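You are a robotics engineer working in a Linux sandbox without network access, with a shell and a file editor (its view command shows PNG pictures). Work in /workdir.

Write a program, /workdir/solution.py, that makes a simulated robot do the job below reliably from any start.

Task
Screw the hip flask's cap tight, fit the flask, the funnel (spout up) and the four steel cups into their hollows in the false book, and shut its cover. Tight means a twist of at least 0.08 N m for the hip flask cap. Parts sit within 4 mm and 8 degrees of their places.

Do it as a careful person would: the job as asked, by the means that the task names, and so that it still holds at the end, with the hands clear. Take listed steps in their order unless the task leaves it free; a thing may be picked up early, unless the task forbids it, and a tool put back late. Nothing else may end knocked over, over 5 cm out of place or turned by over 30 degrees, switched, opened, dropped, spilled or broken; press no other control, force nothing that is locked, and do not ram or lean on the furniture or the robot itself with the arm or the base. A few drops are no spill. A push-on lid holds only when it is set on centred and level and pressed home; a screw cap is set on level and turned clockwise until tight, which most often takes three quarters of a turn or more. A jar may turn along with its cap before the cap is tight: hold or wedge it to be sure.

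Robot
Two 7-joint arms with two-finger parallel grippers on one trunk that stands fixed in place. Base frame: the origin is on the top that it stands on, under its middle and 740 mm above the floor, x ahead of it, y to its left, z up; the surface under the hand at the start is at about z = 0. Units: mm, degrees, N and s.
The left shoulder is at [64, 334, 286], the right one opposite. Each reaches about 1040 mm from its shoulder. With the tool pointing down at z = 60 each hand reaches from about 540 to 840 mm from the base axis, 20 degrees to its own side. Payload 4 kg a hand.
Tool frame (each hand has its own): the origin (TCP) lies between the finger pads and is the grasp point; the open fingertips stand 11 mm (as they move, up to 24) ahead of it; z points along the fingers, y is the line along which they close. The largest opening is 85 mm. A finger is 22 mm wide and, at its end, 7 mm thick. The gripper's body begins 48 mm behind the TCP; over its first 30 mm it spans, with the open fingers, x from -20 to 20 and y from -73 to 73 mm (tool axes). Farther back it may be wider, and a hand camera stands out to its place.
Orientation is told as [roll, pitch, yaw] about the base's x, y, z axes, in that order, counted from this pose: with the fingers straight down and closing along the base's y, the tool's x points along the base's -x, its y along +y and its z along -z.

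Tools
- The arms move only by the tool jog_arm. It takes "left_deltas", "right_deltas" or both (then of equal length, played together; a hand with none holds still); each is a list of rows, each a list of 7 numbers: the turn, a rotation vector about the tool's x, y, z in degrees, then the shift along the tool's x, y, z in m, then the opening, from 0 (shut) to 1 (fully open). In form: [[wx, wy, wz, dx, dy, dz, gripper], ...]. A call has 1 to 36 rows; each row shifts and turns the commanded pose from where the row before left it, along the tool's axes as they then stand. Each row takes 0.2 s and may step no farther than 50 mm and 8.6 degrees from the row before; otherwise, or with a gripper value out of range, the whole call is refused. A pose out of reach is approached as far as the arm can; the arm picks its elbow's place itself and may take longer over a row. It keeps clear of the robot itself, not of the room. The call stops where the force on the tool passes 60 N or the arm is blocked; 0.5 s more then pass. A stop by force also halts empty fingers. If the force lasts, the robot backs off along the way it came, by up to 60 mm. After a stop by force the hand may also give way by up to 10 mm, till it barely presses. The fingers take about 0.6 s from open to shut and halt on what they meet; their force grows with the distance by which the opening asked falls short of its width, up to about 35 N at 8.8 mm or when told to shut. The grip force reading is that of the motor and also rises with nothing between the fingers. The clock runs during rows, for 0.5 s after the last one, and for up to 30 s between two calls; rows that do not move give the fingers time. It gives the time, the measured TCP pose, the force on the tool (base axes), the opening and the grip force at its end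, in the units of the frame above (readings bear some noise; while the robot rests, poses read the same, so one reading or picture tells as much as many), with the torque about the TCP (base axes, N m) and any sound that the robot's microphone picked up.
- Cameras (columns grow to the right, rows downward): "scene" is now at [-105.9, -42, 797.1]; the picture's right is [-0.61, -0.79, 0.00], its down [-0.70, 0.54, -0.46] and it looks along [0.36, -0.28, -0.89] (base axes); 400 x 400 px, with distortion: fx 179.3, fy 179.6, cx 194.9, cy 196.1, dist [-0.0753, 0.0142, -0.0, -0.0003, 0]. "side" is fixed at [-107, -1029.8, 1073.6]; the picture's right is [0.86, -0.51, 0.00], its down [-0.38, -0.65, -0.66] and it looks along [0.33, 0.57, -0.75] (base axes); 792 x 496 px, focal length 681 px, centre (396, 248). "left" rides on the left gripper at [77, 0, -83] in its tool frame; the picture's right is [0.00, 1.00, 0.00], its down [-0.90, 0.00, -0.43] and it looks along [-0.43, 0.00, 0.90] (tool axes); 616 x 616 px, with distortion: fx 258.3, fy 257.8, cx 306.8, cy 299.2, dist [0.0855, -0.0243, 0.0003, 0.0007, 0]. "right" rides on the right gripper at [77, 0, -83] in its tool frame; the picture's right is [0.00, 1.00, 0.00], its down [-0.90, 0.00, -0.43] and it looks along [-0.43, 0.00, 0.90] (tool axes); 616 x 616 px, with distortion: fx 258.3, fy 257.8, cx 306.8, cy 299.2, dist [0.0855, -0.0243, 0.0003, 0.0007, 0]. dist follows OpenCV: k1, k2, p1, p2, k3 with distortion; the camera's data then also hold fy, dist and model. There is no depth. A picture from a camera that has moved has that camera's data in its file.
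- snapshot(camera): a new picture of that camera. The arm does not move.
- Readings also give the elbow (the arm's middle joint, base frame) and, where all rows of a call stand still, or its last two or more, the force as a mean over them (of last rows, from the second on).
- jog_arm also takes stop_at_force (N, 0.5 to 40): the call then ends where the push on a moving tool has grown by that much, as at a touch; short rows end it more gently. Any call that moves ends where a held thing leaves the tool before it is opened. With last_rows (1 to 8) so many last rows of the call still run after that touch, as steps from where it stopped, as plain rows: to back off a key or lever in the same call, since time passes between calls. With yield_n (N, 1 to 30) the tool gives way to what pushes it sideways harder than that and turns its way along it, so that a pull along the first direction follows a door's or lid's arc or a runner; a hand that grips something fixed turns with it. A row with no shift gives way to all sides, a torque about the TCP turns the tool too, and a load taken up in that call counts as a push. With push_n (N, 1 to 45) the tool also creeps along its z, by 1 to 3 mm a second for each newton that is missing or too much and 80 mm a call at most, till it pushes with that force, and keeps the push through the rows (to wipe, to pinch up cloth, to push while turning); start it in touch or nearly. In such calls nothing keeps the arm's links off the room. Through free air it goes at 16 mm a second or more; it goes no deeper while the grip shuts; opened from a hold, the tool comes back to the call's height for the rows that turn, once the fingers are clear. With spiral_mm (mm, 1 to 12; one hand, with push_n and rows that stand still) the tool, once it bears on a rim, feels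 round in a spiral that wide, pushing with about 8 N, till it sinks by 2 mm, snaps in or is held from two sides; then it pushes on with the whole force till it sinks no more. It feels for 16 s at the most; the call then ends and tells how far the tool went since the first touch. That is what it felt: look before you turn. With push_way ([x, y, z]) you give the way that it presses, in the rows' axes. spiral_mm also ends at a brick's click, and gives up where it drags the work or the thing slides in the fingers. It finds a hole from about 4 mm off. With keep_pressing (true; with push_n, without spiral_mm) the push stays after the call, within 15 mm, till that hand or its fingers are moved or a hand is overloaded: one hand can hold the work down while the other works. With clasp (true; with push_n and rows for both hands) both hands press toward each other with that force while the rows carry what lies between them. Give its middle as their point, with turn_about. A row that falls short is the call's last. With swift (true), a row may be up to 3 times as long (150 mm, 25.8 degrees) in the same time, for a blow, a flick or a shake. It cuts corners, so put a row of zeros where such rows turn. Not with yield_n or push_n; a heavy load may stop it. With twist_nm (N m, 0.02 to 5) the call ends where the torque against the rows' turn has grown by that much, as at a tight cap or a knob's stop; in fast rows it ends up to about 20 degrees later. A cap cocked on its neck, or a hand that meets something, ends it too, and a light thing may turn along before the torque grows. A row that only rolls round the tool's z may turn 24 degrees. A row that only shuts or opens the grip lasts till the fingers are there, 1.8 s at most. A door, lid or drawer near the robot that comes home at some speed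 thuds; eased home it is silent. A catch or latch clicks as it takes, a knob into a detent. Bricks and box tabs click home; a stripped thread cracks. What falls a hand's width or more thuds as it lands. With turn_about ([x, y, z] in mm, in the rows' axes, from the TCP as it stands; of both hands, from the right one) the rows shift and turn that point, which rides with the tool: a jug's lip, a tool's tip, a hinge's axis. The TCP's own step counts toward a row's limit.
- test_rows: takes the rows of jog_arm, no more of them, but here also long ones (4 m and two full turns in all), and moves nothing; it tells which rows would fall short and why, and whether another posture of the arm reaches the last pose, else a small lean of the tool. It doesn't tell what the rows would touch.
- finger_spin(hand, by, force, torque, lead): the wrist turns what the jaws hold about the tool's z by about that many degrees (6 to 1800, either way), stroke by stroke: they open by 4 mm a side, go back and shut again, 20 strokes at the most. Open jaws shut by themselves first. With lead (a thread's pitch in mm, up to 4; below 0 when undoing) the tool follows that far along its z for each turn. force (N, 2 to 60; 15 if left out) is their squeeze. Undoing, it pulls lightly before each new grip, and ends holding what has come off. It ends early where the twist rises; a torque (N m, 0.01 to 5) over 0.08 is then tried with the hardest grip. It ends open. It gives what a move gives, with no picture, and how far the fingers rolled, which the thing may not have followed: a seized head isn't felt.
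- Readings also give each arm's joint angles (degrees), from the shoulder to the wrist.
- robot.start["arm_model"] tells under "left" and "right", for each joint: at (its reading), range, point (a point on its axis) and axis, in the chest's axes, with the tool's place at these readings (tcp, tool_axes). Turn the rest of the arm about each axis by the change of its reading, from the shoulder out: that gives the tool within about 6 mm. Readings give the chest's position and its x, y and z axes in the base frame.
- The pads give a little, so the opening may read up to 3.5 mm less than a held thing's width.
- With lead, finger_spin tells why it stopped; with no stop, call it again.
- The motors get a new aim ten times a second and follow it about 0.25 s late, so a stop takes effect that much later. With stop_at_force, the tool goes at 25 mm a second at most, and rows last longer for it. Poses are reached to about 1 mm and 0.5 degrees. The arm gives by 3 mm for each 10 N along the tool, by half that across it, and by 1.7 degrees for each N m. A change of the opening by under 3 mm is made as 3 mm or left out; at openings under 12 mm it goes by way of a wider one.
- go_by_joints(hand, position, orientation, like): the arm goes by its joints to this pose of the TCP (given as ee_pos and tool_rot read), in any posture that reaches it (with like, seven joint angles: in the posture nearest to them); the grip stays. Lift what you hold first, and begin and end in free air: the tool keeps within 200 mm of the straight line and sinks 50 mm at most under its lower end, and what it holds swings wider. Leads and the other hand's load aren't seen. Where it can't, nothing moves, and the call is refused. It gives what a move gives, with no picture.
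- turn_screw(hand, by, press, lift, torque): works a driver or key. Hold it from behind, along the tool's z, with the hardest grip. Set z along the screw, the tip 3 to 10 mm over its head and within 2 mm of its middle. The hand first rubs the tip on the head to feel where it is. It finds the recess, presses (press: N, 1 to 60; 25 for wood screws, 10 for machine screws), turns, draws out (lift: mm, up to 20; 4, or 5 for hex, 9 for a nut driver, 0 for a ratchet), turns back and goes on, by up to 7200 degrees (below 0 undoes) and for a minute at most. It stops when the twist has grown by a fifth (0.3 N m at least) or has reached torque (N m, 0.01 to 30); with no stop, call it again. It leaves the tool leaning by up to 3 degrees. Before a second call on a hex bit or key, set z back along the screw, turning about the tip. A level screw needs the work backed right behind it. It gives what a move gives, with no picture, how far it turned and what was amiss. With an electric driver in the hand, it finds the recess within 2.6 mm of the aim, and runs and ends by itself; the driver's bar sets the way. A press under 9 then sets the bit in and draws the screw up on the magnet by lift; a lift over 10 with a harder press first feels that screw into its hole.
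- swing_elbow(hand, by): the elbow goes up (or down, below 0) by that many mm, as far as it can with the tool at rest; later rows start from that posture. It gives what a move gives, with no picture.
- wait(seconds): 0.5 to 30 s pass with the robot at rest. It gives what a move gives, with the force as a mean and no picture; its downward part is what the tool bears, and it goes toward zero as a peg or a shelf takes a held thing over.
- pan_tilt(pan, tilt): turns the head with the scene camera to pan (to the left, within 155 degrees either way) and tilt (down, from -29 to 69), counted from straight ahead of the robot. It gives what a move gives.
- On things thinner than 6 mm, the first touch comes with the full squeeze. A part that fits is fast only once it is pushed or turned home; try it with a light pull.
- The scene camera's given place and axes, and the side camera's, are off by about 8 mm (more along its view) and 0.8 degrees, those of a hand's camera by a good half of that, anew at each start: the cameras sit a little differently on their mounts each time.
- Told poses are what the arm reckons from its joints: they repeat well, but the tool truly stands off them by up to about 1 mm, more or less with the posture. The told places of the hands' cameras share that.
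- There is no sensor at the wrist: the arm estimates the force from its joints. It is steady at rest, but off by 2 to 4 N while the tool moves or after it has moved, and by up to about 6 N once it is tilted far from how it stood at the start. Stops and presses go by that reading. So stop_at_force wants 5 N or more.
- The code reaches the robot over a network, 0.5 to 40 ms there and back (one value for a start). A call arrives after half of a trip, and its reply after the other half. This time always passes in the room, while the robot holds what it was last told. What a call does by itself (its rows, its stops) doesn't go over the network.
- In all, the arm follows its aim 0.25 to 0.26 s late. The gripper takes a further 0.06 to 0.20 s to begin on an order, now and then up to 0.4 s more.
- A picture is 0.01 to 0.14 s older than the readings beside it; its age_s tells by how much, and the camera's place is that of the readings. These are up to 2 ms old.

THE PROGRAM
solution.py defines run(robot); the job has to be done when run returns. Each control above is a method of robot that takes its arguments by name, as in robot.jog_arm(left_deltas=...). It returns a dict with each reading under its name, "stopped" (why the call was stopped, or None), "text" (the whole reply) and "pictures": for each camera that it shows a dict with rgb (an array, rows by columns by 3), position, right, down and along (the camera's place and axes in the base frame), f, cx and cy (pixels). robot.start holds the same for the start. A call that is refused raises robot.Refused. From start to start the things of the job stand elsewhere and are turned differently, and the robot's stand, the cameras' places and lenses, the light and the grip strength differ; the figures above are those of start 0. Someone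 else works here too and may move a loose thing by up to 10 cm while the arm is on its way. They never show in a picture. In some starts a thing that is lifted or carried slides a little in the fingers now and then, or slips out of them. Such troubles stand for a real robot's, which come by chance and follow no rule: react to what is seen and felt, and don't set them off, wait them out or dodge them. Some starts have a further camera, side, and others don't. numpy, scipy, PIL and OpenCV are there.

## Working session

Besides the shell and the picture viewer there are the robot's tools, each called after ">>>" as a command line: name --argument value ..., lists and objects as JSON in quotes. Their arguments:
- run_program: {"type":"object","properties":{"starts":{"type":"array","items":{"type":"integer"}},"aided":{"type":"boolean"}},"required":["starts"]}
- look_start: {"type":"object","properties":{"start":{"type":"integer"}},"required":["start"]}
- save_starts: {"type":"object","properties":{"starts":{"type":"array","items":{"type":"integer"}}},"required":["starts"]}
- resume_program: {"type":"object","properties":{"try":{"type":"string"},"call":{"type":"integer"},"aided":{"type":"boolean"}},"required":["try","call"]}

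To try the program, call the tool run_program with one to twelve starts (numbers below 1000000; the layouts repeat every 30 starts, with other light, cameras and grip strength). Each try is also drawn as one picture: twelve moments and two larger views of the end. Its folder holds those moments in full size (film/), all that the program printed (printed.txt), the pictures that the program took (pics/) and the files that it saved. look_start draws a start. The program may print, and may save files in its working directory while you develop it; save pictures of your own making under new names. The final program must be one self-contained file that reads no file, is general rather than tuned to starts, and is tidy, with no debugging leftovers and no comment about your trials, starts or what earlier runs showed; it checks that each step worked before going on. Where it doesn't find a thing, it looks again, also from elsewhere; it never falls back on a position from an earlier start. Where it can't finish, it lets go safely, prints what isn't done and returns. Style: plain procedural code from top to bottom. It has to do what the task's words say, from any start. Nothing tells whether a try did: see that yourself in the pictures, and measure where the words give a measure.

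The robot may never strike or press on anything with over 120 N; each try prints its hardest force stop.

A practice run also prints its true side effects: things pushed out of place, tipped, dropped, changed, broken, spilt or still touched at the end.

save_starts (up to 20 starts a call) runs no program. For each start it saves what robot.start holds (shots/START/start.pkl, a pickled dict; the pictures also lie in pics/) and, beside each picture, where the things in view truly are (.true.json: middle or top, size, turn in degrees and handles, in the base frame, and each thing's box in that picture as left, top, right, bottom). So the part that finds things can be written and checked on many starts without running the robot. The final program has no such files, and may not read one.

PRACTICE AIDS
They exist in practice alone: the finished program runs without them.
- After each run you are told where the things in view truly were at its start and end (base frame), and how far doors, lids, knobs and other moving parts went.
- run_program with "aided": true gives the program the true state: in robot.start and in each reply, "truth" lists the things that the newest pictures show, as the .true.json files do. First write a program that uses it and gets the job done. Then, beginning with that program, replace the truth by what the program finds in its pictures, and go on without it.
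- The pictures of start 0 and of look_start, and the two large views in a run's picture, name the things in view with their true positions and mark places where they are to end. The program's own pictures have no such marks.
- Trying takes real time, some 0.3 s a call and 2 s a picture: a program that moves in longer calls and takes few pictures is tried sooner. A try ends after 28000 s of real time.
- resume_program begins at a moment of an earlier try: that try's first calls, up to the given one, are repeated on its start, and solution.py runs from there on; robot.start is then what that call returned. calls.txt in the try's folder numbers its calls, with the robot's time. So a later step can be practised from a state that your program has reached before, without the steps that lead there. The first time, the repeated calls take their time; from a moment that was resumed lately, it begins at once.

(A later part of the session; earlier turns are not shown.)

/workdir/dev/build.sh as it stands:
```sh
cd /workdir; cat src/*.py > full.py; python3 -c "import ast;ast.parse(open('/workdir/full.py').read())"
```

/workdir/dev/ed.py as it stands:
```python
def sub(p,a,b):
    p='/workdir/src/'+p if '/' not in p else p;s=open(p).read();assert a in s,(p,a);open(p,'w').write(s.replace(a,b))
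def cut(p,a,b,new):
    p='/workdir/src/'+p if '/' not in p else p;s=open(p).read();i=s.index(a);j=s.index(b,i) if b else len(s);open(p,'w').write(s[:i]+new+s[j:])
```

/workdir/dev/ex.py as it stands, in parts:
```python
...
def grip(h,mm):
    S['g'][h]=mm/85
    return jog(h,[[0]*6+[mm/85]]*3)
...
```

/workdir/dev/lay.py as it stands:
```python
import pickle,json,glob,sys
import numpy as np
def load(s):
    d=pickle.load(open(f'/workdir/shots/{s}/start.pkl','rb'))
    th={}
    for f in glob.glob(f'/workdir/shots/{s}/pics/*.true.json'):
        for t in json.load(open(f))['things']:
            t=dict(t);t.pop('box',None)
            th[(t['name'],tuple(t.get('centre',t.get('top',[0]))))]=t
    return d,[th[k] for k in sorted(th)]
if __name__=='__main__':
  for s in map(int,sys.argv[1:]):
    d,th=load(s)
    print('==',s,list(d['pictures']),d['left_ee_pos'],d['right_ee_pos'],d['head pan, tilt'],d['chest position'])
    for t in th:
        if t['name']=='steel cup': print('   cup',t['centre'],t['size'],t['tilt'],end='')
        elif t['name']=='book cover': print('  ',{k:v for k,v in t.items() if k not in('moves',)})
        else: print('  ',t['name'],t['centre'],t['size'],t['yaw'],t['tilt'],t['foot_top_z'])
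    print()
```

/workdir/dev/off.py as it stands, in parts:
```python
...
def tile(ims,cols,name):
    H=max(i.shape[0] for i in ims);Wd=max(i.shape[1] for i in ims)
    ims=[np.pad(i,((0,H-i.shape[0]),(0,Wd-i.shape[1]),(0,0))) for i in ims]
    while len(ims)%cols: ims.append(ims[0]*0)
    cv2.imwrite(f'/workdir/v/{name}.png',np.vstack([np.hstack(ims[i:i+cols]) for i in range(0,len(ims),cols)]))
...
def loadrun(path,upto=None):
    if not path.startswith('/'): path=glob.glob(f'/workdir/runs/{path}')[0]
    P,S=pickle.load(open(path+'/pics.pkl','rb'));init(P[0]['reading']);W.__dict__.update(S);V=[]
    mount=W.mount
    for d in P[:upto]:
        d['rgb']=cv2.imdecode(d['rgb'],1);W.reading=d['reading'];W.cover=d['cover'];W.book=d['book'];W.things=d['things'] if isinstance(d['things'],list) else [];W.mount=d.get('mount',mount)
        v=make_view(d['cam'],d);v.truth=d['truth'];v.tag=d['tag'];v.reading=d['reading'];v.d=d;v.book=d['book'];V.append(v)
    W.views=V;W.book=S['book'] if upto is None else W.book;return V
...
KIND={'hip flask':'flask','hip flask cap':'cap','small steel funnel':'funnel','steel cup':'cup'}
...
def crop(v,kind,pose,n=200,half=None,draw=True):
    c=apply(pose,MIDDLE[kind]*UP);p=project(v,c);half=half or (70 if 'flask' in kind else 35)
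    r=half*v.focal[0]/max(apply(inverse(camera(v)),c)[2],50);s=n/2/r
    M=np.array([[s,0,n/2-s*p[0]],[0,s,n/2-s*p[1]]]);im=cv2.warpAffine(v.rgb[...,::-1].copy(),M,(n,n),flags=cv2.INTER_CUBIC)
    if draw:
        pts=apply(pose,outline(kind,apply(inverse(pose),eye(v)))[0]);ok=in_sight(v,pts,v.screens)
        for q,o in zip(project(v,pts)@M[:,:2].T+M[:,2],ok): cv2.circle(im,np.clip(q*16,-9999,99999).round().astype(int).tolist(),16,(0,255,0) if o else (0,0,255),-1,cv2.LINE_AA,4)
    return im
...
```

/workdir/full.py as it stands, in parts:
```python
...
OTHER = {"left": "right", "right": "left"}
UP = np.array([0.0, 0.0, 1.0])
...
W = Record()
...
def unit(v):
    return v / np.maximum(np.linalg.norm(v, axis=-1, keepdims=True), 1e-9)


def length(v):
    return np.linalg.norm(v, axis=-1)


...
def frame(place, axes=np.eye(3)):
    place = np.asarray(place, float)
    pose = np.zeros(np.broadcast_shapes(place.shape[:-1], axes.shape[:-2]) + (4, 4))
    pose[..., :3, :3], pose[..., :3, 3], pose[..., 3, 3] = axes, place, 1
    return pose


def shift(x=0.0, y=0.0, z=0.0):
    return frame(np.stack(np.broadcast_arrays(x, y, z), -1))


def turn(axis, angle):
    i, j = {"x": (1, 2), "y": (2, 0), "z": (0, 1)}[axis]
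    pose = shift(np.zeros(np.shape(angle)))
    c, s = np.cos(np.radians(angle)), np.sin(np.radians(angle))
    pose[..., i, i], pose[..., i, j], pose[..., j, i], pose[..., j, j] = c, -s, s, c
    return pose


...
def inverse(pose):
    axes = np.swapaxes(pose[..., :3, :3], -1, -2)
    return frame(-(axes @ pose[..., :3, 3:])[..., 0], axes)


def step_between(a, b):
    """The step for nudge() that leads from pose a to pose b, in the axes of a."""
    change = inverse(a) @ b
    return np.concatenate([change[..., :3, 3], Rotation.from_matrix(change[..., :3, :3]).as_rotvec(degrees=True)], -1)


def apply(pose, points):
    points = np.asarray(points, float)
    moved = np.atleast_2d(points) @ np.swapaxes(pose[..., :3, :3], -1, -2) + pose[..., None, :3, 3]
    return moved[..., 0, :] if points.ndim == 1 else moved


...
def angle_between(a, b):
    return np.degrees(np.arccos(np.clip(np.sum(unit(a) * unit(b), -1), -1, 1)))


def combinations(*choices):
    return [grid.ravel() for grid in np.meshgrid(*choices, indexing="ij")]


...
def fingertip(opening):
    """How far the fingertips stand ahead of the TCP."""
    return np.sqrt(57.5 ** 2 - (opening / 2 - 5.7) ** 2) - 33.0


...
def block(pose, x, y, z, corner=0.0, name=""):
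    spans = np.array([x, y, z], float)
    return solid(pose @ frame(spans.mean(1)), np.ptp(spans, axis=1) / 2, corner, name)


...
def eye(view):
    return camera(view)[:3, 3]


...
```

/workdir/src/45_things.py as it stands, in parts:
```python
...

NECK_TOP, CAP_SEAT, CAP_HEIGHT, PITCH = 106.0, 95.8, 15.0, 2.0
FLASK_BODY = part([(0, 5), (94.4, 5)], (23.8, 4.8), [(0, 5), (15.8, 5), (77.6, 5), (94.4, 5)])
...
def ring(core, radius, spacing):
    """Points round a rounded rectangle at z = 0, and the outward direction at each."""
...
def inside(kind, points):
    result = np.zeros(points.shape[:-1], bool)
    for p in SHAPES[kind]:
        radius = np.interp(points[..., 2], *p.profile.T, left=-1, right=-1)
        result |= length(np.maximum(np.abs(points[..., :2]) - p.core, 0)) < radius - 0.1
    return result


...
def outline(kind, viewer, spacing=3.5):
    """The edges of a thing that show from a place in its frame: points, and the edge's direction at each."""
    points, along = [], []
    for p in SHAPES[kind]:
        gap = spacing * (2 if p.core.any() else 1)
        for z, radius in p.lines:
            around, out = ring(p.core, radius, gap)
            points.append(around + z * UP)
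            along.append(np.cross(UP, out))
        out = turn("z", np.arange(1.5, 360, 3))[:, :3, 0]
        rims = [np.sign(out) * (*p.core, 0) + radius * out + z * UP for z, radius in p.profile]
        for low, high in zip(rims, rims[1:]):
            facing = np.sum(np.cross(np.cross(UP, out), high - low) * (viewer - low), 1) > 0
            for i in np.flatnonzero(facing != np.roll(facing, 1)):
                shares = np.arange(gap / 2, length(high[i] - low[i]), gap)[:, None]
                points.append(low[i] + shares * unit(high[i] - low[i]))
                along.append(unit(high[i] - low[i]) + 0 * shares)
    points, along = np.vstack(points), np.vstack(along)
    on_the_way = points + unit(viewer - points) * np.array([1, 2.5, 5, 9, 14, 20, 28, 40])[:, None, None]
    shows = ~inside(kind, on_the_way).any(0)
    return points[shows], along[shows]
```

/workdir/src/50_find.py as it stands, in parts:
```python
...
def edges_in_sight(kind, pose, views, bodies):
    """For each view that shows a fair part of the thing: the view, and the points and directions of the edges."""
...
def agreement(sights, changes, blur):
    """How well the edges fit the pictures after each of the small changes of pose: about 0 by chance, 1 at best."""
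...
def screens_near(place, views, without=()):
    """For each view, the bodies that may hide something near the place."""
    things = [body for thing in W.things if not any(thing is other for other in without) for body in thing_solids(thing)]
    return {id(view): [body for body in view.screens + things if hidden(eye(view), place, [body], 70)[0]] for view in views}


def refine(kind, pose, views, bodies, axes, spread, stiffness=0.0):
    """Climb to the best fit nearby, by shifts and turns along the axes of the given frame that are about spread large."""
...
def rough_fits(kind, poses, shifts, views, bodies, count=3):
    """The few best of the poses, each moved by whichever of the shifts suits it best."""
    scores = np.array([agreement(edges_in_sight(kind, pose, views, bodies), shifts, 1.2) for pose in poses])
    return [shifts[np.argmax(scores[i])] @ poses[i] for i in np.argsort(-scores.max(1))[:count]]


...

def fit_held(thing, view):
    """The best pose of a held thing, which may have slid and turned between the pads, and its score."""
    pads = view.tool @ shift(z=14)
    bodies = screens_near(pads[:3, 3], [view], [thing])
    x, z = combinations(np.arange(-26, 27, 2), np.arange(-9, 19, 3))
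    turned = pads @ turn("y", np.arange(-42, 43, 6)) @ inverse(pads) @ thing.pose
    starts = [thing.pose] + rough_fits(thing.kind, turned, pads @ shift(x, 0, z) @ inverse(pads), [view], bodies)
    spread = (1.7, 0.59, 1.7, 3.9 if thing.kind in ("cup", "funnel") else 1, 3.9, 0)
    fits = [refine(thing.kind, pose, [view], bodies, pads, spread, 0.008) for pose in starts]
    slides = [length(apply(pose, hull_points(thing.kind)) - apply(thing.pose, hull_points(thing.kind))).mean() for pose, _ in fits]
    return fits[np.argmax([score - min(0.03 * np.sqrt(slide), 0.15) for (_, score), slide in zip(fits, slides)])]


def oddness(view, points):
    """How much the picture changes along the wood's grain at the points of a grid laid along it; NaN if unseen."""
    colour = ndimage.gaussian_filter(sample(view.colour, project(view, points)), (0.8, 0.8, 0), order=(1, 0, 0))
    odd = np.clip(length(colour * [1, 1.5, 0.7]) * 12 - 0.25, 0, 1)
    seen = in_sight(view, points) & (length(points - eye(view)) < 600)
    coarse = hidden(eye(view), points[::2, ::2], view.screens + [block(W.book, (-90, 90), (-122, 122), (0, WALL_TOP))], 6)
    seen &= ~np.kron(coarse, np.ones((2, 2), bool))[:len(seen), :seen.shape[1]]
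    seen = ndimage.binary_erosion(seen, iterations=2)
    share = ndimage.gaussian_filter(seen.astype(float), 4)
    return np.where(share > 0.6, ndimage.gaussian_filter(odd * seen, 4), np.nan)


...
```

```bash
cd /workdir/dev && cat > t10.py <<'EOF'
# held fits vs truth, from the grip as taken
from off import *
HALF={'flask':53,'cap':7.5,'funnel':19,'cup':18.5}
def cases(runs):
    for run in runs:
        V=loadrun(run);first={}
        for i,v in enumerate(V):
            h=v.name
            if h not in OTHER: continue
            if not v.d['held'][h]: first.pop(h,None);continue
            t=v.d['things'][v.d['held'][h][0]]
            if h not in first or first[h][0]!=t.kind: first[h]=(t.kind,t.grip,v.tool)
            if 'check_held' not in v.tag: continue
            W.mount=v.d['mount'];W.things=v.d['things'];W.book=v.book;W.reading=v.reading;W.grip=v.d['grips']
            t.grip=t.seat=first[h][1];t.down=-first[h][2][2,:3];t.pose=v.tool@inverse(t.grip)
            k=t.kind.split()[-1];T=[x for x in v.truth or [] if KIND.get(x['name'])==k]
            if not T: continue
            x=min(T,key=lambda x:length(apply(t.pose,UP*HALF[k])-x['centre']))
            yield run,i,v,t,x
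def err(t,pose,x): return np.r_[apply(pose,UP*HALF[t.kind.split()[-1]])-x['centre'],angle_between(pose[:3,2],UP)-x['tilt']]
if __name__=='__main__':
    R={}
    for run,i,v,t,x in cases(sys.argv[1:]):
        pose,sc=fit_held(t,v)[:2];e0,e=err(t,t.pose,x),err(t,pose,x);s=step_between(inverse(pose)@v.tool@shift(z=14),t.grip@shift(z=14))
        R.setdefault(t.kind,[]).append(np.r_[length(e0[:2]),e0[2:],length(e[:2]),e[2:],sc,s])
        if length(e[:3])>2.3 or abs(e[3])>3.5 or sc<.45: print(run,i,t.kind,W.grip[v.name].tilt,'nom',e0,'fit',e,f'{sc:.2f}',s[:5])
    for k,r in R.items():
        r=np.array(r);print(k,len(r),'med nom',np.median(np.abs(r[:,:3]),0),'fit',np.median(np.abs(r[:,3:6]),0),'rms fit',np.sqrt(np.mean(r[:,3:6]**2,0)),'score',r[:,6].min().round(2),r[:,6].mean().round(2),'med step',np.median(r[:,7:12],0))
EOF
python3 - <<'EOF'
from ed import *
cut('50_find.py','def fit_held','def oddness','''def fit_held(thing, view):
    """The best pose of a held thing, and its score.

    It is first taken to have at most sunk between the pads, along gravity as that acted when it was taken up or acts now.
    """
    pads, half = view.tool @ shift(z=14), W.reading[view.name + "_width"] / 2
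    view = Record(**{**vars(view), "blind": view.blind & view.blind.all(1, keepdims=True)})
    bodies = screens_near(pads[:3, 3], [view], [thing])
    bodies[id(view)] += [block(view.tool, (-12, 12), (side * (half + 0.8), side * 70), (-70, fingertip(2 * half))) for side in (-1, 1)]
    taken = view.tool @ inverse(thing.seat)
    spread = (0.8, 0.59, 1.1, 3 if thing.kind in ("cup", "funnel") else 1, 2.5, 0)
    downs = unit(np.linspace(thing.down, -view.tool[2, :3], 5) * (1, 0, 1))
    sinkings = pads @ frame(np.arange(-4.5, 24, 1.5)[:, None, None] * downs).reshape(-1, 4, 4) @ inverse(pads)
    starts = [(taken, 0), (thing.pose, 0.03)] + [(pose, 0.06) for pose in rough_fits(thing.kind, [taken], sinkings, [view], bodies)]
    fits = [(*refine(thing.kind, pose, [view], bodies, pads, spread, 0.02), doubt) for pose, doubt in starts]
    if max(score for _, score, _ in fits) < 0.42:
        x, z = combinations(np.arange(-20, 21, 2), np.arange(-9, 19, 3))
        turned = pads @ turn("y", np.arange(-30, 31, 5)) @ inverse(pads) @ thing.pose
        fits += [(*refine(thing.kind, pose, [view], bodies, pads, spread, 0.01), 0.12)
                 for pose in rough_fits(thing.kind, turned, pads @ shift(x, 0, z) @ inverse(pads), [view], bodies)]
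    return max(fits, key=lambda fit: fit[1] - fit[2])[:2]


''')
sub('45_things.py','gap = spacing * (2 if p.core.any() else 1)','gap = spacing * (2 if p.core.any() else 0.6 if kind == "cap" else 1)')
EOF
sh build.sh; time python3 t10.py 024_start9 025_start9 026_start9 027_start3 027_start7
```

```text
024_start9 21 capped flask 0 nom [ 0.3  0.7 -1.3  0.2] fit [24.9 21.8  1.4 27.6] 0.42 [ -5.5   0.4   3.6  -0.1 -27.8]
024_start9 22 capped flask 0 nom [-0.1  1.1 -1.6  0.1] fit [ 2.1 30.5  7.7 28.5] 0.41 [ -2.    0.4  -2.6  -0.2 -28.4]
024_start9 30 capped flask 80 nom [21.6  5.2 -0.9 -8.8] fit [ 1.8  0.1  2.4 -0.9] 0.58 [-20.8   0.5  -2.6  -0.1  -7.9]
025_start9 5 capped flask 80 nom [13.5  2.8  7.6  7.2] fit [-2.8 -1.1  2.1  6. ] 0.48 [-15.5   0.1   8.5   0.2   1.3]
025_start9 23 cup 0 nom [-0.3 -0.1  0.3  0.3] fit [-0.8 -0.2 -0.   0.6] 0.45 [ 0.1  0.4  0.3 -0.3  0.2]
026_start9 21 capped flask 0 nom [ 0.1  1.2 -1.3  0.2] fit [-0.9  2.2 -1.7  1.3] 0.45 [ 0.2  0.8  0.4 -0.1 -1.2]
026_start9 22 capped flask 0 nom [ 0.   1.1 -1.5  0.3] fit [-0.8  2.3 -2.1  1.4] 0.44 [ 0.2 -0.2  0.6 -0.7 -1.6]
026_start9 23 capped flask 0 nom [-0.6  0.8 -1.7 -0.1] fit [-1.7  1.4 -2.3 -0.3] 0.43 [ 0.2  0.4  0.6 -0.6 -1.1]
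027_start7 39 capped flask 0 nom [-0.9  0.3 -2.5  0.3] fit [ 8.9 33.1 13.3 26. ] 0.29 [ -9.4  -0.5  -9.    1.2 -26. ]
027_start7 40 capped flask 0 nom [-1.1 -0.8 -1.8 -0.7] fit [-24.7  24.6  13.9  25. ] 0.31 [ -9.5  -0.5  -9.    1.2 -26.2]
027_start7 41 capped flask 0 nom [-1.3 -0.8 -2.2 -0.7] fit [-25.1  24.5  13.3  25. ] 0.30 [ -9.6  -0.5  -8.8   1.1 -26.2]
027_start7 82 cup 15 nom [  3.3  -0.9  -4.1 -10.6] fit [ 0.8 -2.1 -1.9 -7.9] 0.61 [-0.9  0.1 -2.4 -1.2 -4.3]
027_start7 84 cup 15 nom [ 4.1 -0.6 -4.8 -4.7] fit [ 1.9 -1.3  0.  -7. ] 0.63 [ 0.4  0.  -5.   0.5 -3.1]
027_start7 85 cup 15 nom [ 6.3  1.8 -5.6 -9.3] fit [  4.8   0.9  -5.3 -11.9] 0.51 [-0.5  0.  -0.6  0.1 -4.1]
027_start7 86 cup 15 nom [ 6.5  1.9 -5.4 -8.5] fit [  5.1   1.2  -4.9 -11. ] 0.50 [-0.3  0.  -0.7  0.8 -3.7]
027_start7 87 cup 15 nom [ 6.6  5.  -3.1 15.6] fit [ 5.5  3.8 -3.3 11.8] 0.49 [-0.3 -0.  -0.6 -0.1 -3.8]
027_start7 88 cup 15 nom [ 6.   4.5 -3.2 14.3] fit [ 4.5  2.9  1.2 10.5] 0.54 [ 2.  -0.1 -4.5  0.3 -3.9]
027_start7 89 cup 15 nom [ 6.7  5.1 -4.1 15.5] fit [ 5.7  4.3 -4.4 12.7] 0.47 [-0.4 -0.2 -0.3  0.2 -2.8]
027_start7 90 cup 15 nom [ 6.8  5.1 -1.  19.1] fit [ 5.7  4.  -1.6 15.5] 0.47 [-0.4  0.2 -0.7  0.9 -3.7]
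027_start7 91 cup 15 nom [ 7.   5.1 -1.1 19.7] fit [ 6.1  4.3 -1.4 15.9] 0.48 [-0.   0.1 -0.5  0.8 -3.8]
027_start7 92 cup 15 nom [ 3.9  7.7 -1.5 19.3] fit [ 2.9  3.1  2.2 14.9] 0.63 [ 1.5 -0.2 -5.7 -0.5 -4.4]
027_start7 93 cup 15 nom [ 3.2  7.4 -0.4 20. ] fit [ 1.6  2.7  3.2 16.1] 0.60 [ 1.3 -0.4 -5.8  0.2 -3.9]
027_start7 94 cup 15 nom [ 3.3  5.8 -5.4 -6.6] fit [ 2.6  4.8 -5.2 -9.2] 0.50 [-0.3 -0.1 -0.4  0.9 -2.7]
027_start7 95 cup 15 nom [ 3.1  7.5 -1.  19.8] fit [ 1.7  2.9  2.5 15.9] 0.60 [ 1.3 -0.1 -5.6  0.6 -3.9]
027_start7 96 cup 15 nom [ 3.6  7.9 -2.6 19. ] fit [ 2.1  3.6  2.1 14.8] 0.64 [ 1.3 -0.5 -6.1 -0.1 -4.2]
027_start7 97 cup 15 nom [ 3.8  7.8 -1.2 19.8] fit [ 2.1  2.8  2.4 15.9] 0.61 [ 1.2 -0.2 -6.   0.3 -3.9]
027_start7 98 cup 15 nom [ 3.5  8.  -1.5 19.3] fit [ 2.5  3.3  2.3 14.9] 0.62 [ 1.5 -0.2 -5.7 -0.6 -4.4]
027_start7 99 cup 15 nom [ 2.8  5.9 -5.7 -8.8] fit [  2.6   5.   -5.3 -11.6] 0.49 [-0.   0.1 -0.4  0.4 -2.8]
027_start7 100 cup 15 nom [ 4.8  4.8 -5.4 -2.8] fit [ 3.3  2.4  0.3 -8. ] 0.68 [ 1.3 -0.1 -5.8 -0.6 -5.7]
027_start7 101 cup 15 nom [ 4.5  5.  -5.1 -2. ] fit [ 3.8  3.9 -4.8 -5.4] 0.53 [-0.1  0.  -0.5  0.4 -3.4]
027_start7 102 cup 15 nom [  4.2   4.8  -6.1 -12.1] fit [  3.3   3.7  -5.9 -14.9] 0.51 [-0.5 -0.2 -0.4  0.2 -2.8]
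027_start7 103 cup 15 nom [  4.5   5.1  -6.3 -10.6] fit [  3.7   4.1  -6.3 -13.4] 0.50 [-0.4 -0.2 -0.2  0.1 -2.8]
cap 19 med nom [0.5 0.3 0.3] fit [0.7 0.4 0.6] rms fit [0.9 0.5 1.1] score 0.46 0.55 med step [-0.1  0.1  0.3  0.2  0.3]
capped flask 38 med nom [1.  0.9 0.3] fit [0.9 0.4 0.3] rms fit [12.3  4.1  9.7] score 0.29 0.58 med step [-0.4 -0.1  0.2  0.1 -0.4]
funnel 13 med nom [0.6 0.4 0.4] fit [0.7 0.1 0.5] rms fit [0.8 0.7 0.7] score 0.63 0.67 med step [ 0.   0.1 -0.1 -0.3 -0.2]
cup 73 med nom [0.8 0.8 1.3] fit [1.1 0.7 0.9] rms fit [2.8 2.  6.9] score 0.45 0.6 med step [ 0.   0.1 -0.1  0.1 -0.6]
flask 6 med nom [0.4 0.5 0.2] fit [0.8 0.4 0.3] rms fit [0.8 0.5 0.5] score 0.61 0.66 med step [-0.3  0.5  0.1 -0.3 -0. ]
real	0m21.282s
user	0m19.981s
sys	0m1.311s
```

```bash
cd /workdir/dev && python3 - <<'EOF'
from ed import *
cut('50_find.py','def fit_held','def oddness','''def fit_held(thing, view):
    """The best pose of a held thing, and its score. That it has slid between the pads is believed only on clear evidence."""
    pads, half = view.tool @ shift(z=16), W.reading[view.name + "_width"] / 2
    view = Record(**{**vars(view), "blind": view.blind & view.blind.all(1, keepdims=True)})
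    bodies = screens_near(pads[:3, 3], [view], [thing])
    bodies[id(view)] += [block(view.tool, (-12, 12), (side * (half + 0.8), side * (half + 15)), (-70, fingertip(2 * half)))
                         for side in (-1, 1)]
    taken, reach = view.tool @ inverse(thing.seat), 26 if "flask" in thing.kind else 10
    x, z = combinations(np.arange(-reach, reach + 1, 2), np.arange(-8, 13, 2))
    turned = pads @ turn("y", np.arange(-20, 21, 4)) @ inverse(pads) @ taken
    slid = rough_fits(thing.kind, turned, pads @ shift(x, 0, z) @ inverse(pads), [view], bodies)
    spread = (0.8, 0.59, 1.1, 3 if thing.kind in ("cup", "funnel") else 1, 2.5, 0)
    fits = [refine(thing.kind, pose, [view], bodies, pads, spread, 0.02 if pose is taken else 0.002) for pose in [taken] + slid]
    return fits[np.argmax([score - 0.12 * (index > 0) for index, (_, score) in enumerate(fits)])]


''')
sub('/workdir/dev/t10.py',"if h not in first or first[h][0]!=t.kind:","if h not in first or first[h][0]!=t.kind or v.tag[-4]=='tighten_cap':")
EOF
sh build.sh; time python3 t10.py 024_start9 025_start9 026_start9 027_start3 027_start7 | grep -v "start7 \(9[0-9]\|10.\)"
```

```text
025_start9 23 cup 0 nom [-0.3 -0.1  0.3  0.3] fit [-0.8 -0.3 -0.   0.6] 0.45 [ 0.1  0.4  0.3 -0.3  0.2]
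026_start9 21 capped flask 0 nom [0.4 1.3 3.5 0.2] fit [-0.2  0.8  2.6  0.4] 0.51 [ 0.7  0.3  0.8 -0.4 -0.1]
026_start9 22 capped flask 0 nom [0.3 1.3 3.3 0.5] fit [-0.7  2.1 -4.8  0.8] 0.64 [-1.6  0.5  8.1 -0.4  0.7]
026_start9 23 capped flask 0 nom [-0.4  1.1  3.1 -0.2] fit [-1.1  1.   2.8 -0.1] 0.48 [-0.1  0.2  0.3 -0.6 -0. ]
027_start7 17 cap 60 nom [-0.3  0.3 -0.5 -0.2] fit [  8.   -0.6  -6.8 -16.9] 0.59 [-7.3 -0.   8.6  0.2 16.7]
027_start7 18 cap 60 nom [-0.3 -0.3  0.5  0.5] fit [ 6.2 -2.5 -6.2 20.7] 0.74 [-6.6  0.4  8.1 -0.3 20.2]
027_start7 19 cap 60 nom [ 0.1 -0.   0.1  0.4] fit [ 6.6 -2.2 -7.4 20.6] 0.77 [-7.3  0.4  8.5 -0.7 20.2]
027_start7 82 cup 15 nom [  3.3  -0.9  -4.1 -10.6] fit [-1.2 -1.9 -1.1  2. ] 0.71 [ -0.    0.2  -2.5   1.9 -13.8]
027_start7 83 cup 15 nom [ 3.1 -0.5 -3.8 -1.9] fit [ 2.3 -1.6  2.8 -8.1] 0.74 [ 2.9 -0.3 -6.1 -2.9 -5.7]
027_start7 84 cup 15 nom [ 4.1 -0.6 -4.8 -4.7] fit [  3.4  -1.3   3.9 -10.7] 0.75 [ 3.9 -0.7 -7.9 -2.9 -5.7]
027_start7 85 cup 15 nom [ 6.3  1.8 -5.6 -9.3] fit [  5.8   0.1   4.6 -15.7] 0.63 [ 4.5 -0.8 -9.3 -4.5 -7.6]
027_start7 86 cup 15 nom [ 6.5  1.9 -5.4 -8.5] fit [  6.2   1.1   5.4 -14.8] 0.75 [ 5.  -0.8 -9.7 -2.6 -5.9]
027_start7 88 cup 15 nom [ 6.   4.5 -3.2 14.3] fit [ 2.1 -0.4  1.7 -1. ] 0.70 [  1.9  -0.3  -6.   -1.9 -15.2]
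027_start7 89 cup 15 nom [ 6.7  5.1 -4.1 15.5] fit [2.2 0.4 0.9 0.9] 0.72 [  1.8  -0.4  -6.3   0.3 -14.9]
cap 19 med nom [0.5 0.3 0.3] fit [0.7 0.6 0.6] rms fit [3.  2.8 7.8] score 0.47 0.58 med step [-0.3  0.1  0.4  0.2  0.4]
capped flask 38 med nom [1.  0.7 0.3] fit [0.8 0.3 0.3] rms fit [0.9 1.1 0.5] score 0.48 0.63 med step [-0.3  0.1  0.5  0.1 -0.1]
funnel 13 med nom [0.6 0.4 0.4] fit [0.7 0.2 0.5] rms fit [0.8 0.7 0.7] score 0.63 0.67 med step [ 0.   0.1 -0.1 -0.4 -0.2]
cup 73 med nom [0.8 0.8 1.3] fit [1.1 0.7 0.9] rms fit [2.  1.7 4.7] score 0.45 0.65 med step [ 0.3  0.1 -0.1 -0.  -0.9]
flask 6 med nom [0.4 0.5 0.2] fit [0.8 0.4 0.3] rms fit [0.8 0.5 0.5] score 0.61 0.66 med step [-0.3  0.5  0.1 -0.3  0. ]
real	0m26.758s
user	0m25.610s
sys	0m1.046s
```

```bash
cd /workdir/dev && cat > t11.py <<'EOF'
# t11.py RUN:idx ... : held crops, raw / as taken / fitted
from t10 import *
want=[a.split(':') for a in sys.argv[1:]];A=[];B=[]
for run,i,v,t,x in cases(sorted({w[0] for w in want})):
    if [run,str(i)] in want:
        p,s=fit_held(t,v)[:2];v.blind[:]=0;half=45 if 'flask' in t.kind else 20 if t.kind=='cap' else 30
        A.append(crop(v,t.kind,t.pose,260,half,False));B.append(crop(v,t.kind,t.pose,260,half))
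tile(A+B,len(A),'a')
EOF
python3 t11.py 027_start7:18 027_start7:34 027_start7:66 027_start7:85 026_start9:22
```

```text
(no output)
```

View /workdir/v/a.png

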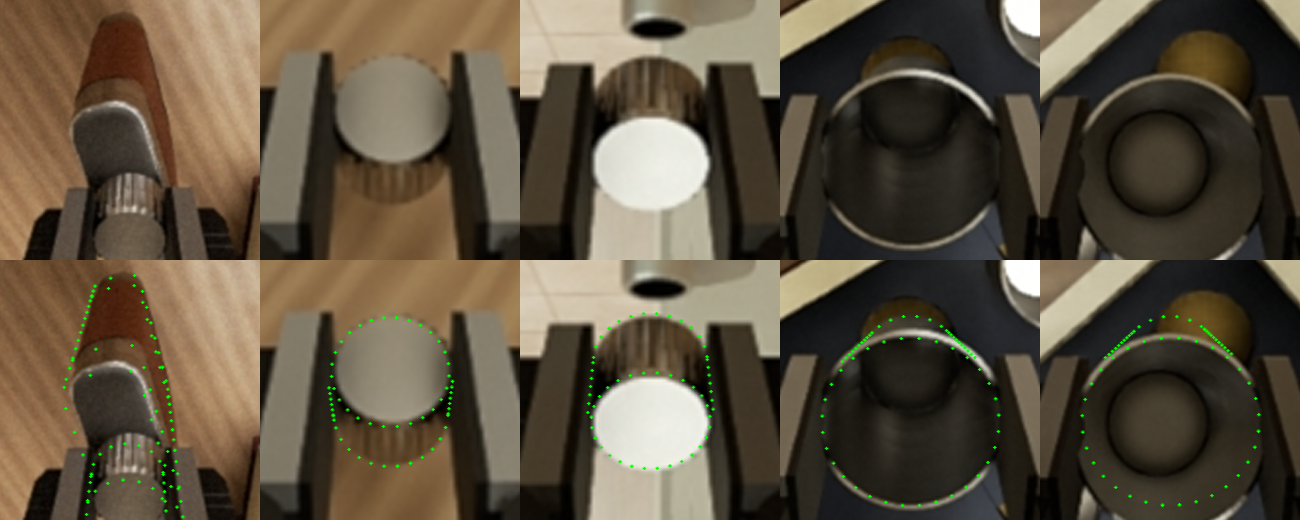

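```bash
cd /workdir/dev && python3 - <<'EOF'
from ed import *
sub('45_things.py','''    shows = ~inside(kind, on_the_way).any(0)
''','''    shows = ~inside(kind, on_the_way).any(0)
    if kind == "cup" and length(viewer) < 170 and viewer[2] > 45:
        # From close by, the outer edge of the rim shows too, and the floor through the mouth.
        (lip, lip_out), (floor, floor_out) = ring((0, 0), LIP, spacing), ring((0, 0), FLOOR, spacing)
        lip, floor = lip + 37 * UP, floor + 1.5 * UP
        at_mouth = floor + (viewer - floor) * 35.5 / (viewer[2] - 1.5)
        points, along = np.vstack([points, lip, floor]), np.vstack([along, np.cross(UP, lip_out), np.cross(UP, floor_out)])
        shows = np.r_[shows, np.ones(len(lip), bool), length(at_mouth[:, :2]) < 16.5]
''')
sub('45_things.py','NECK_TOP, CAP_SEAT,','LIP, FLOOR = 18.8, 12.0\nNECK_TOP, CAP_SEAT,')
sub('50_find.py','''    return fits[np.argmax([score - 0.12 * (index > 0) for index, (_, score) in enumerate(fits)])]''',
'''    counts = [1 + sum(len(sight[1]) for sight in edges_in_sight(thing.kind, pose, [view], bodies)) for pose, _ in fits]
    return fits[np.argmax([fit[1] * min(counts[i] / counts[0], 1) - 0.1 * (i > 0) for i, fit in enumerate(fits)])]''')
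EOF
sh build.sh; cat > /tmp/a.py <<'EOF'
import sys; sys.path.insert(0,'/workdir/dev')
from t10 import *
# radial edge profiles of held cups at the as-taken pose
rs=np.arange(10,21,.25);P={1.5:[],37:[]}
for run,i,v,t,x in cases(['025_start9','026_start9','027_start7']):
    if t.kind!='cup' or length(err(t,t.pose,x))>1.6: continue
    for z in P:
        row=[]
        for r in rs:
            p,o=ring((0,0),r,1.5);p=p+z*UP;e=apply(inverse(t.pose),eye(v));ok=length((p+(e-p)*(37-z)/(e[2]-z))[:,:2])<(16 if z<5 else 99)
            row.append(agreement([(v,apply(t.pose,p[ok]),np.cross(UP,o[ok])@t.pose[:3,:3].T)],np.eye(4)[None],0)[0] if ok.sum()>5 else np.nan)
        P[z].append(row)
for z in P: print(z,len(P[z]),' '.join(f'{r}:{s:.2f}' for r,s in zip(rs,np.nanmean(P[z],0)) if (r<15)==(z<5)))
EOF
python3 /tmp/a.py 2>&1 | grep -v Warn; python3 t10.py 024_start9 025_start9 026_start9 027_start3 027_start7
```

```text
1.5 35 10.0:0.24 10.25:0.21 10.5:0.19 10.75:0.20 11.0:0.23 11.25:0.29 11.5:0.35 11.75:0.40 12.0:0.40 12.25:0.38 12.5:0.34 12.75:0.34 13.0:0.34 13.25:0.34 13.5:0.32 13.75:0.28 14.0:0.23 14.25:0.21 14.5:0.20 14.75:0.21
37 35 15.0:0.10 15.25:0.12 15.5:0.14 15.75:0.17 16.0:0.20 16.25:0.23 16.5:0.28 16.75:0.34 17.0:0.41 17.25:0.48 17.5:0.52 17.75:0.53 18.0:0.50 18.25:0.45 18.5:0.41 18.75:0.37 19.0:0.35 19.25:0.35 19.5:0.32 19.75:0.29 20.0:0.24 20.25:0.20 20.5:0.17 20.75:0.16
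025_start9 23 cup 0 nom [-0.3 -0.1  0.3  0.3] fit [-0.6  0.1  0.1  0.7] 0.43 [ 0.   0.4  0.3  0.5 -0.8]
025_start9 31 cup -15 nom [-0.2 -0.7 -1.1 -1.9] fit [-0.7 -0.1 -1.1 -0. ] 0.45 [-0.5 -0.1  0.2  2.4  0.6]
025_start9 32 cup -15 nom [-0.5 -1.3 -1.3 -1.1] fit [-1.2 -0.8 -1.  -0.1] 0.45 [-0.5  0.1 -0.2  2.9 -0.6]
026_start9 21 capped flask 0 nom [0.4 1.3 3.5 0.2] fit [-0.2  0.8  2.6  0.4] 0.51 [ 0.7  0.3  0.8 -0.4 -0.1]
026_start9 22 capped flask 0 nom [0.3 1.3 3.3 0.5] fit [-0.7  2.1 -4.8  0.8] 0.64 [-1.6  0.5  8.1 -0.4  0.7]
026_start9 23 capped flask 0 nom [-0.4  1.1  3.1 -0.2] fit [-1.2  1.7 -5.6  0.7] 0.60 [-1.7  0.5  8.7 -0.3  0.9]
026_start9 49 cup -15 nom [-0.4 -0.9 -0.9  2.1] fit [-0.8 -0.  -0.5 -0.8] 0.44 [-0.1 -0.  -0.4  3.2 -0.3]
026_start9 50 cup -15 nom [ 0.4 -1.1 -0.9  1.1] fit [ 0.4 -0.1 -0.9  0.6] 0.41 [ 0.  -0.2  0.1  3.1  1.1]
027_start7 17 cap 60 nom [-0.3  0.3 -0.5 -0.2] fit [  8.   -0.6  -6.8 -16.9] 0.59 [-7.3 -0.   8.6  0.2 16.7]
027_start7 19 cap 60 nom [ 0.1 -0.   0.1  0.4] fit [ 6.6 -2.2 -7.4 20.6] 0.77 [-7.3  0.4  8.5 -0.7 20.2]
027_start7 82 cup 15 nom [  3.3  -0.9  -4.1 -10.6] fit [ 3.  -1.2  2.4 -6.6] 0.65 [ 2.8  0.2 -5.9  0.6 -5.3]
027_start7 83 cup 15 nom [ 3.1 -0.5 -3.8 -1.9] fit [ 2.2 -1.   3.1 -3.9] 0.63 [ 2.9  0.3 -6.3  1.6 -5.1]
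027_start7 84 cup 15 nom [ 4.1 -0.6 -4.8 -4.7] fit [ 3.1 -1.2  3.2 -7.6] 0.62 [ 3.3  0.2 -7.4  1.  -5.2]
027_start7 88 cup 15 nom [ 6.   4.5 -3.2 14.3] fit [3.2 1.3 2.4 7.9] 0.56 [ 1.7 -0.4 -6.5 -0.6 -6.4]
027_start7 90 cup 15 nom [ 6.8  5.1 -1.  19.1] fit [ 5.8  4.3 -1.3 16.5] 0.36 [-0.3  0.  -0.7  1.1 -2.7]
027_start7 92 cup 15 nom [ 3.9  7.7 -1.5 19.3] fit [ 2.6  2.3  3.2 12.8] 0.58 [ 2.4 -0.2 -6.6 -0.2 -6.6]
027_start7 93 cup 15 nom [ 3.2  7.4 -0.4 20. ] fit [ 2.3  5.2 -1.  16.8] 0.41 [-0.9 -0.1 -1.4  0.7 -3.2]
027_start7 96 cup 15 nom [ 3.6  7.9 -2.6 19. ] fit [ 1.9  4.  -0.5 12.3] 0.54 [ 0.3 -0.7 -3.8 -0.2 -6.7]
027_start7 98 cup 15 nom [ 3.5  8.  -1.5 19.3] fit [ 2.3  2.6  3.3 13. ] 0.57 [ 2.4 -0.1 -6.7 -0.3 -6.3]
027_start7 101 cup 15 nom [ 4.5  5.  -5.1 -2. ] fit [ 2.6  2.7  1.6 -8.8] 0.55 [ 1.9 -0.2 -6.6  0.6 -6.8]
027_start7 103 cup 15 nom [  4.5   5.1  -6.3 -10.6] fit [  3.3   4.6   1.3 -14.7] 0.56 [ 3.  -0.4 -7.   1.5 -5.1]
cap 19 med nom [0.5 0.3 0.3] fit [0.7 0.4 0.5] rms fit [2.6 2.4 6.2] score 0.47 0.57 med step [-0.3  0.1  0.4  0.2  0.3]
capped flask 38 med nom [1.  0.7 0.3] fit [0.8 0.3 0.3] rms fit [1.  1.4 0.4] score 0.51 0.64 med step [-0.3  0.1  0.6  0.1 -0.1]
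funnel 13 med nom [0.6 0.4 0.4] fit [0.7 0.2 0.5] rms fit [0.8 0.7 0.7] score 0.63 0.67 med step [ 0.   0.1 -0.1 -0.4 -0.2]
cup 73 med nom [0.8 0.8 1.3] fit [0.8 0.7 0.5] rms fit [1.9 1.2 4.6] score 0.36 0.58 med step [ 0.2  0.1 -0.1  0.5 -0.4]
flask 6 med nom [0.4 0.5 0.2] fit [0.8 0.4 0.3] rms fit [0.8 0.5 0.5] score 0.61 0.66 med step [-0.3  0.5  0.1 -0.3  0. ]
```

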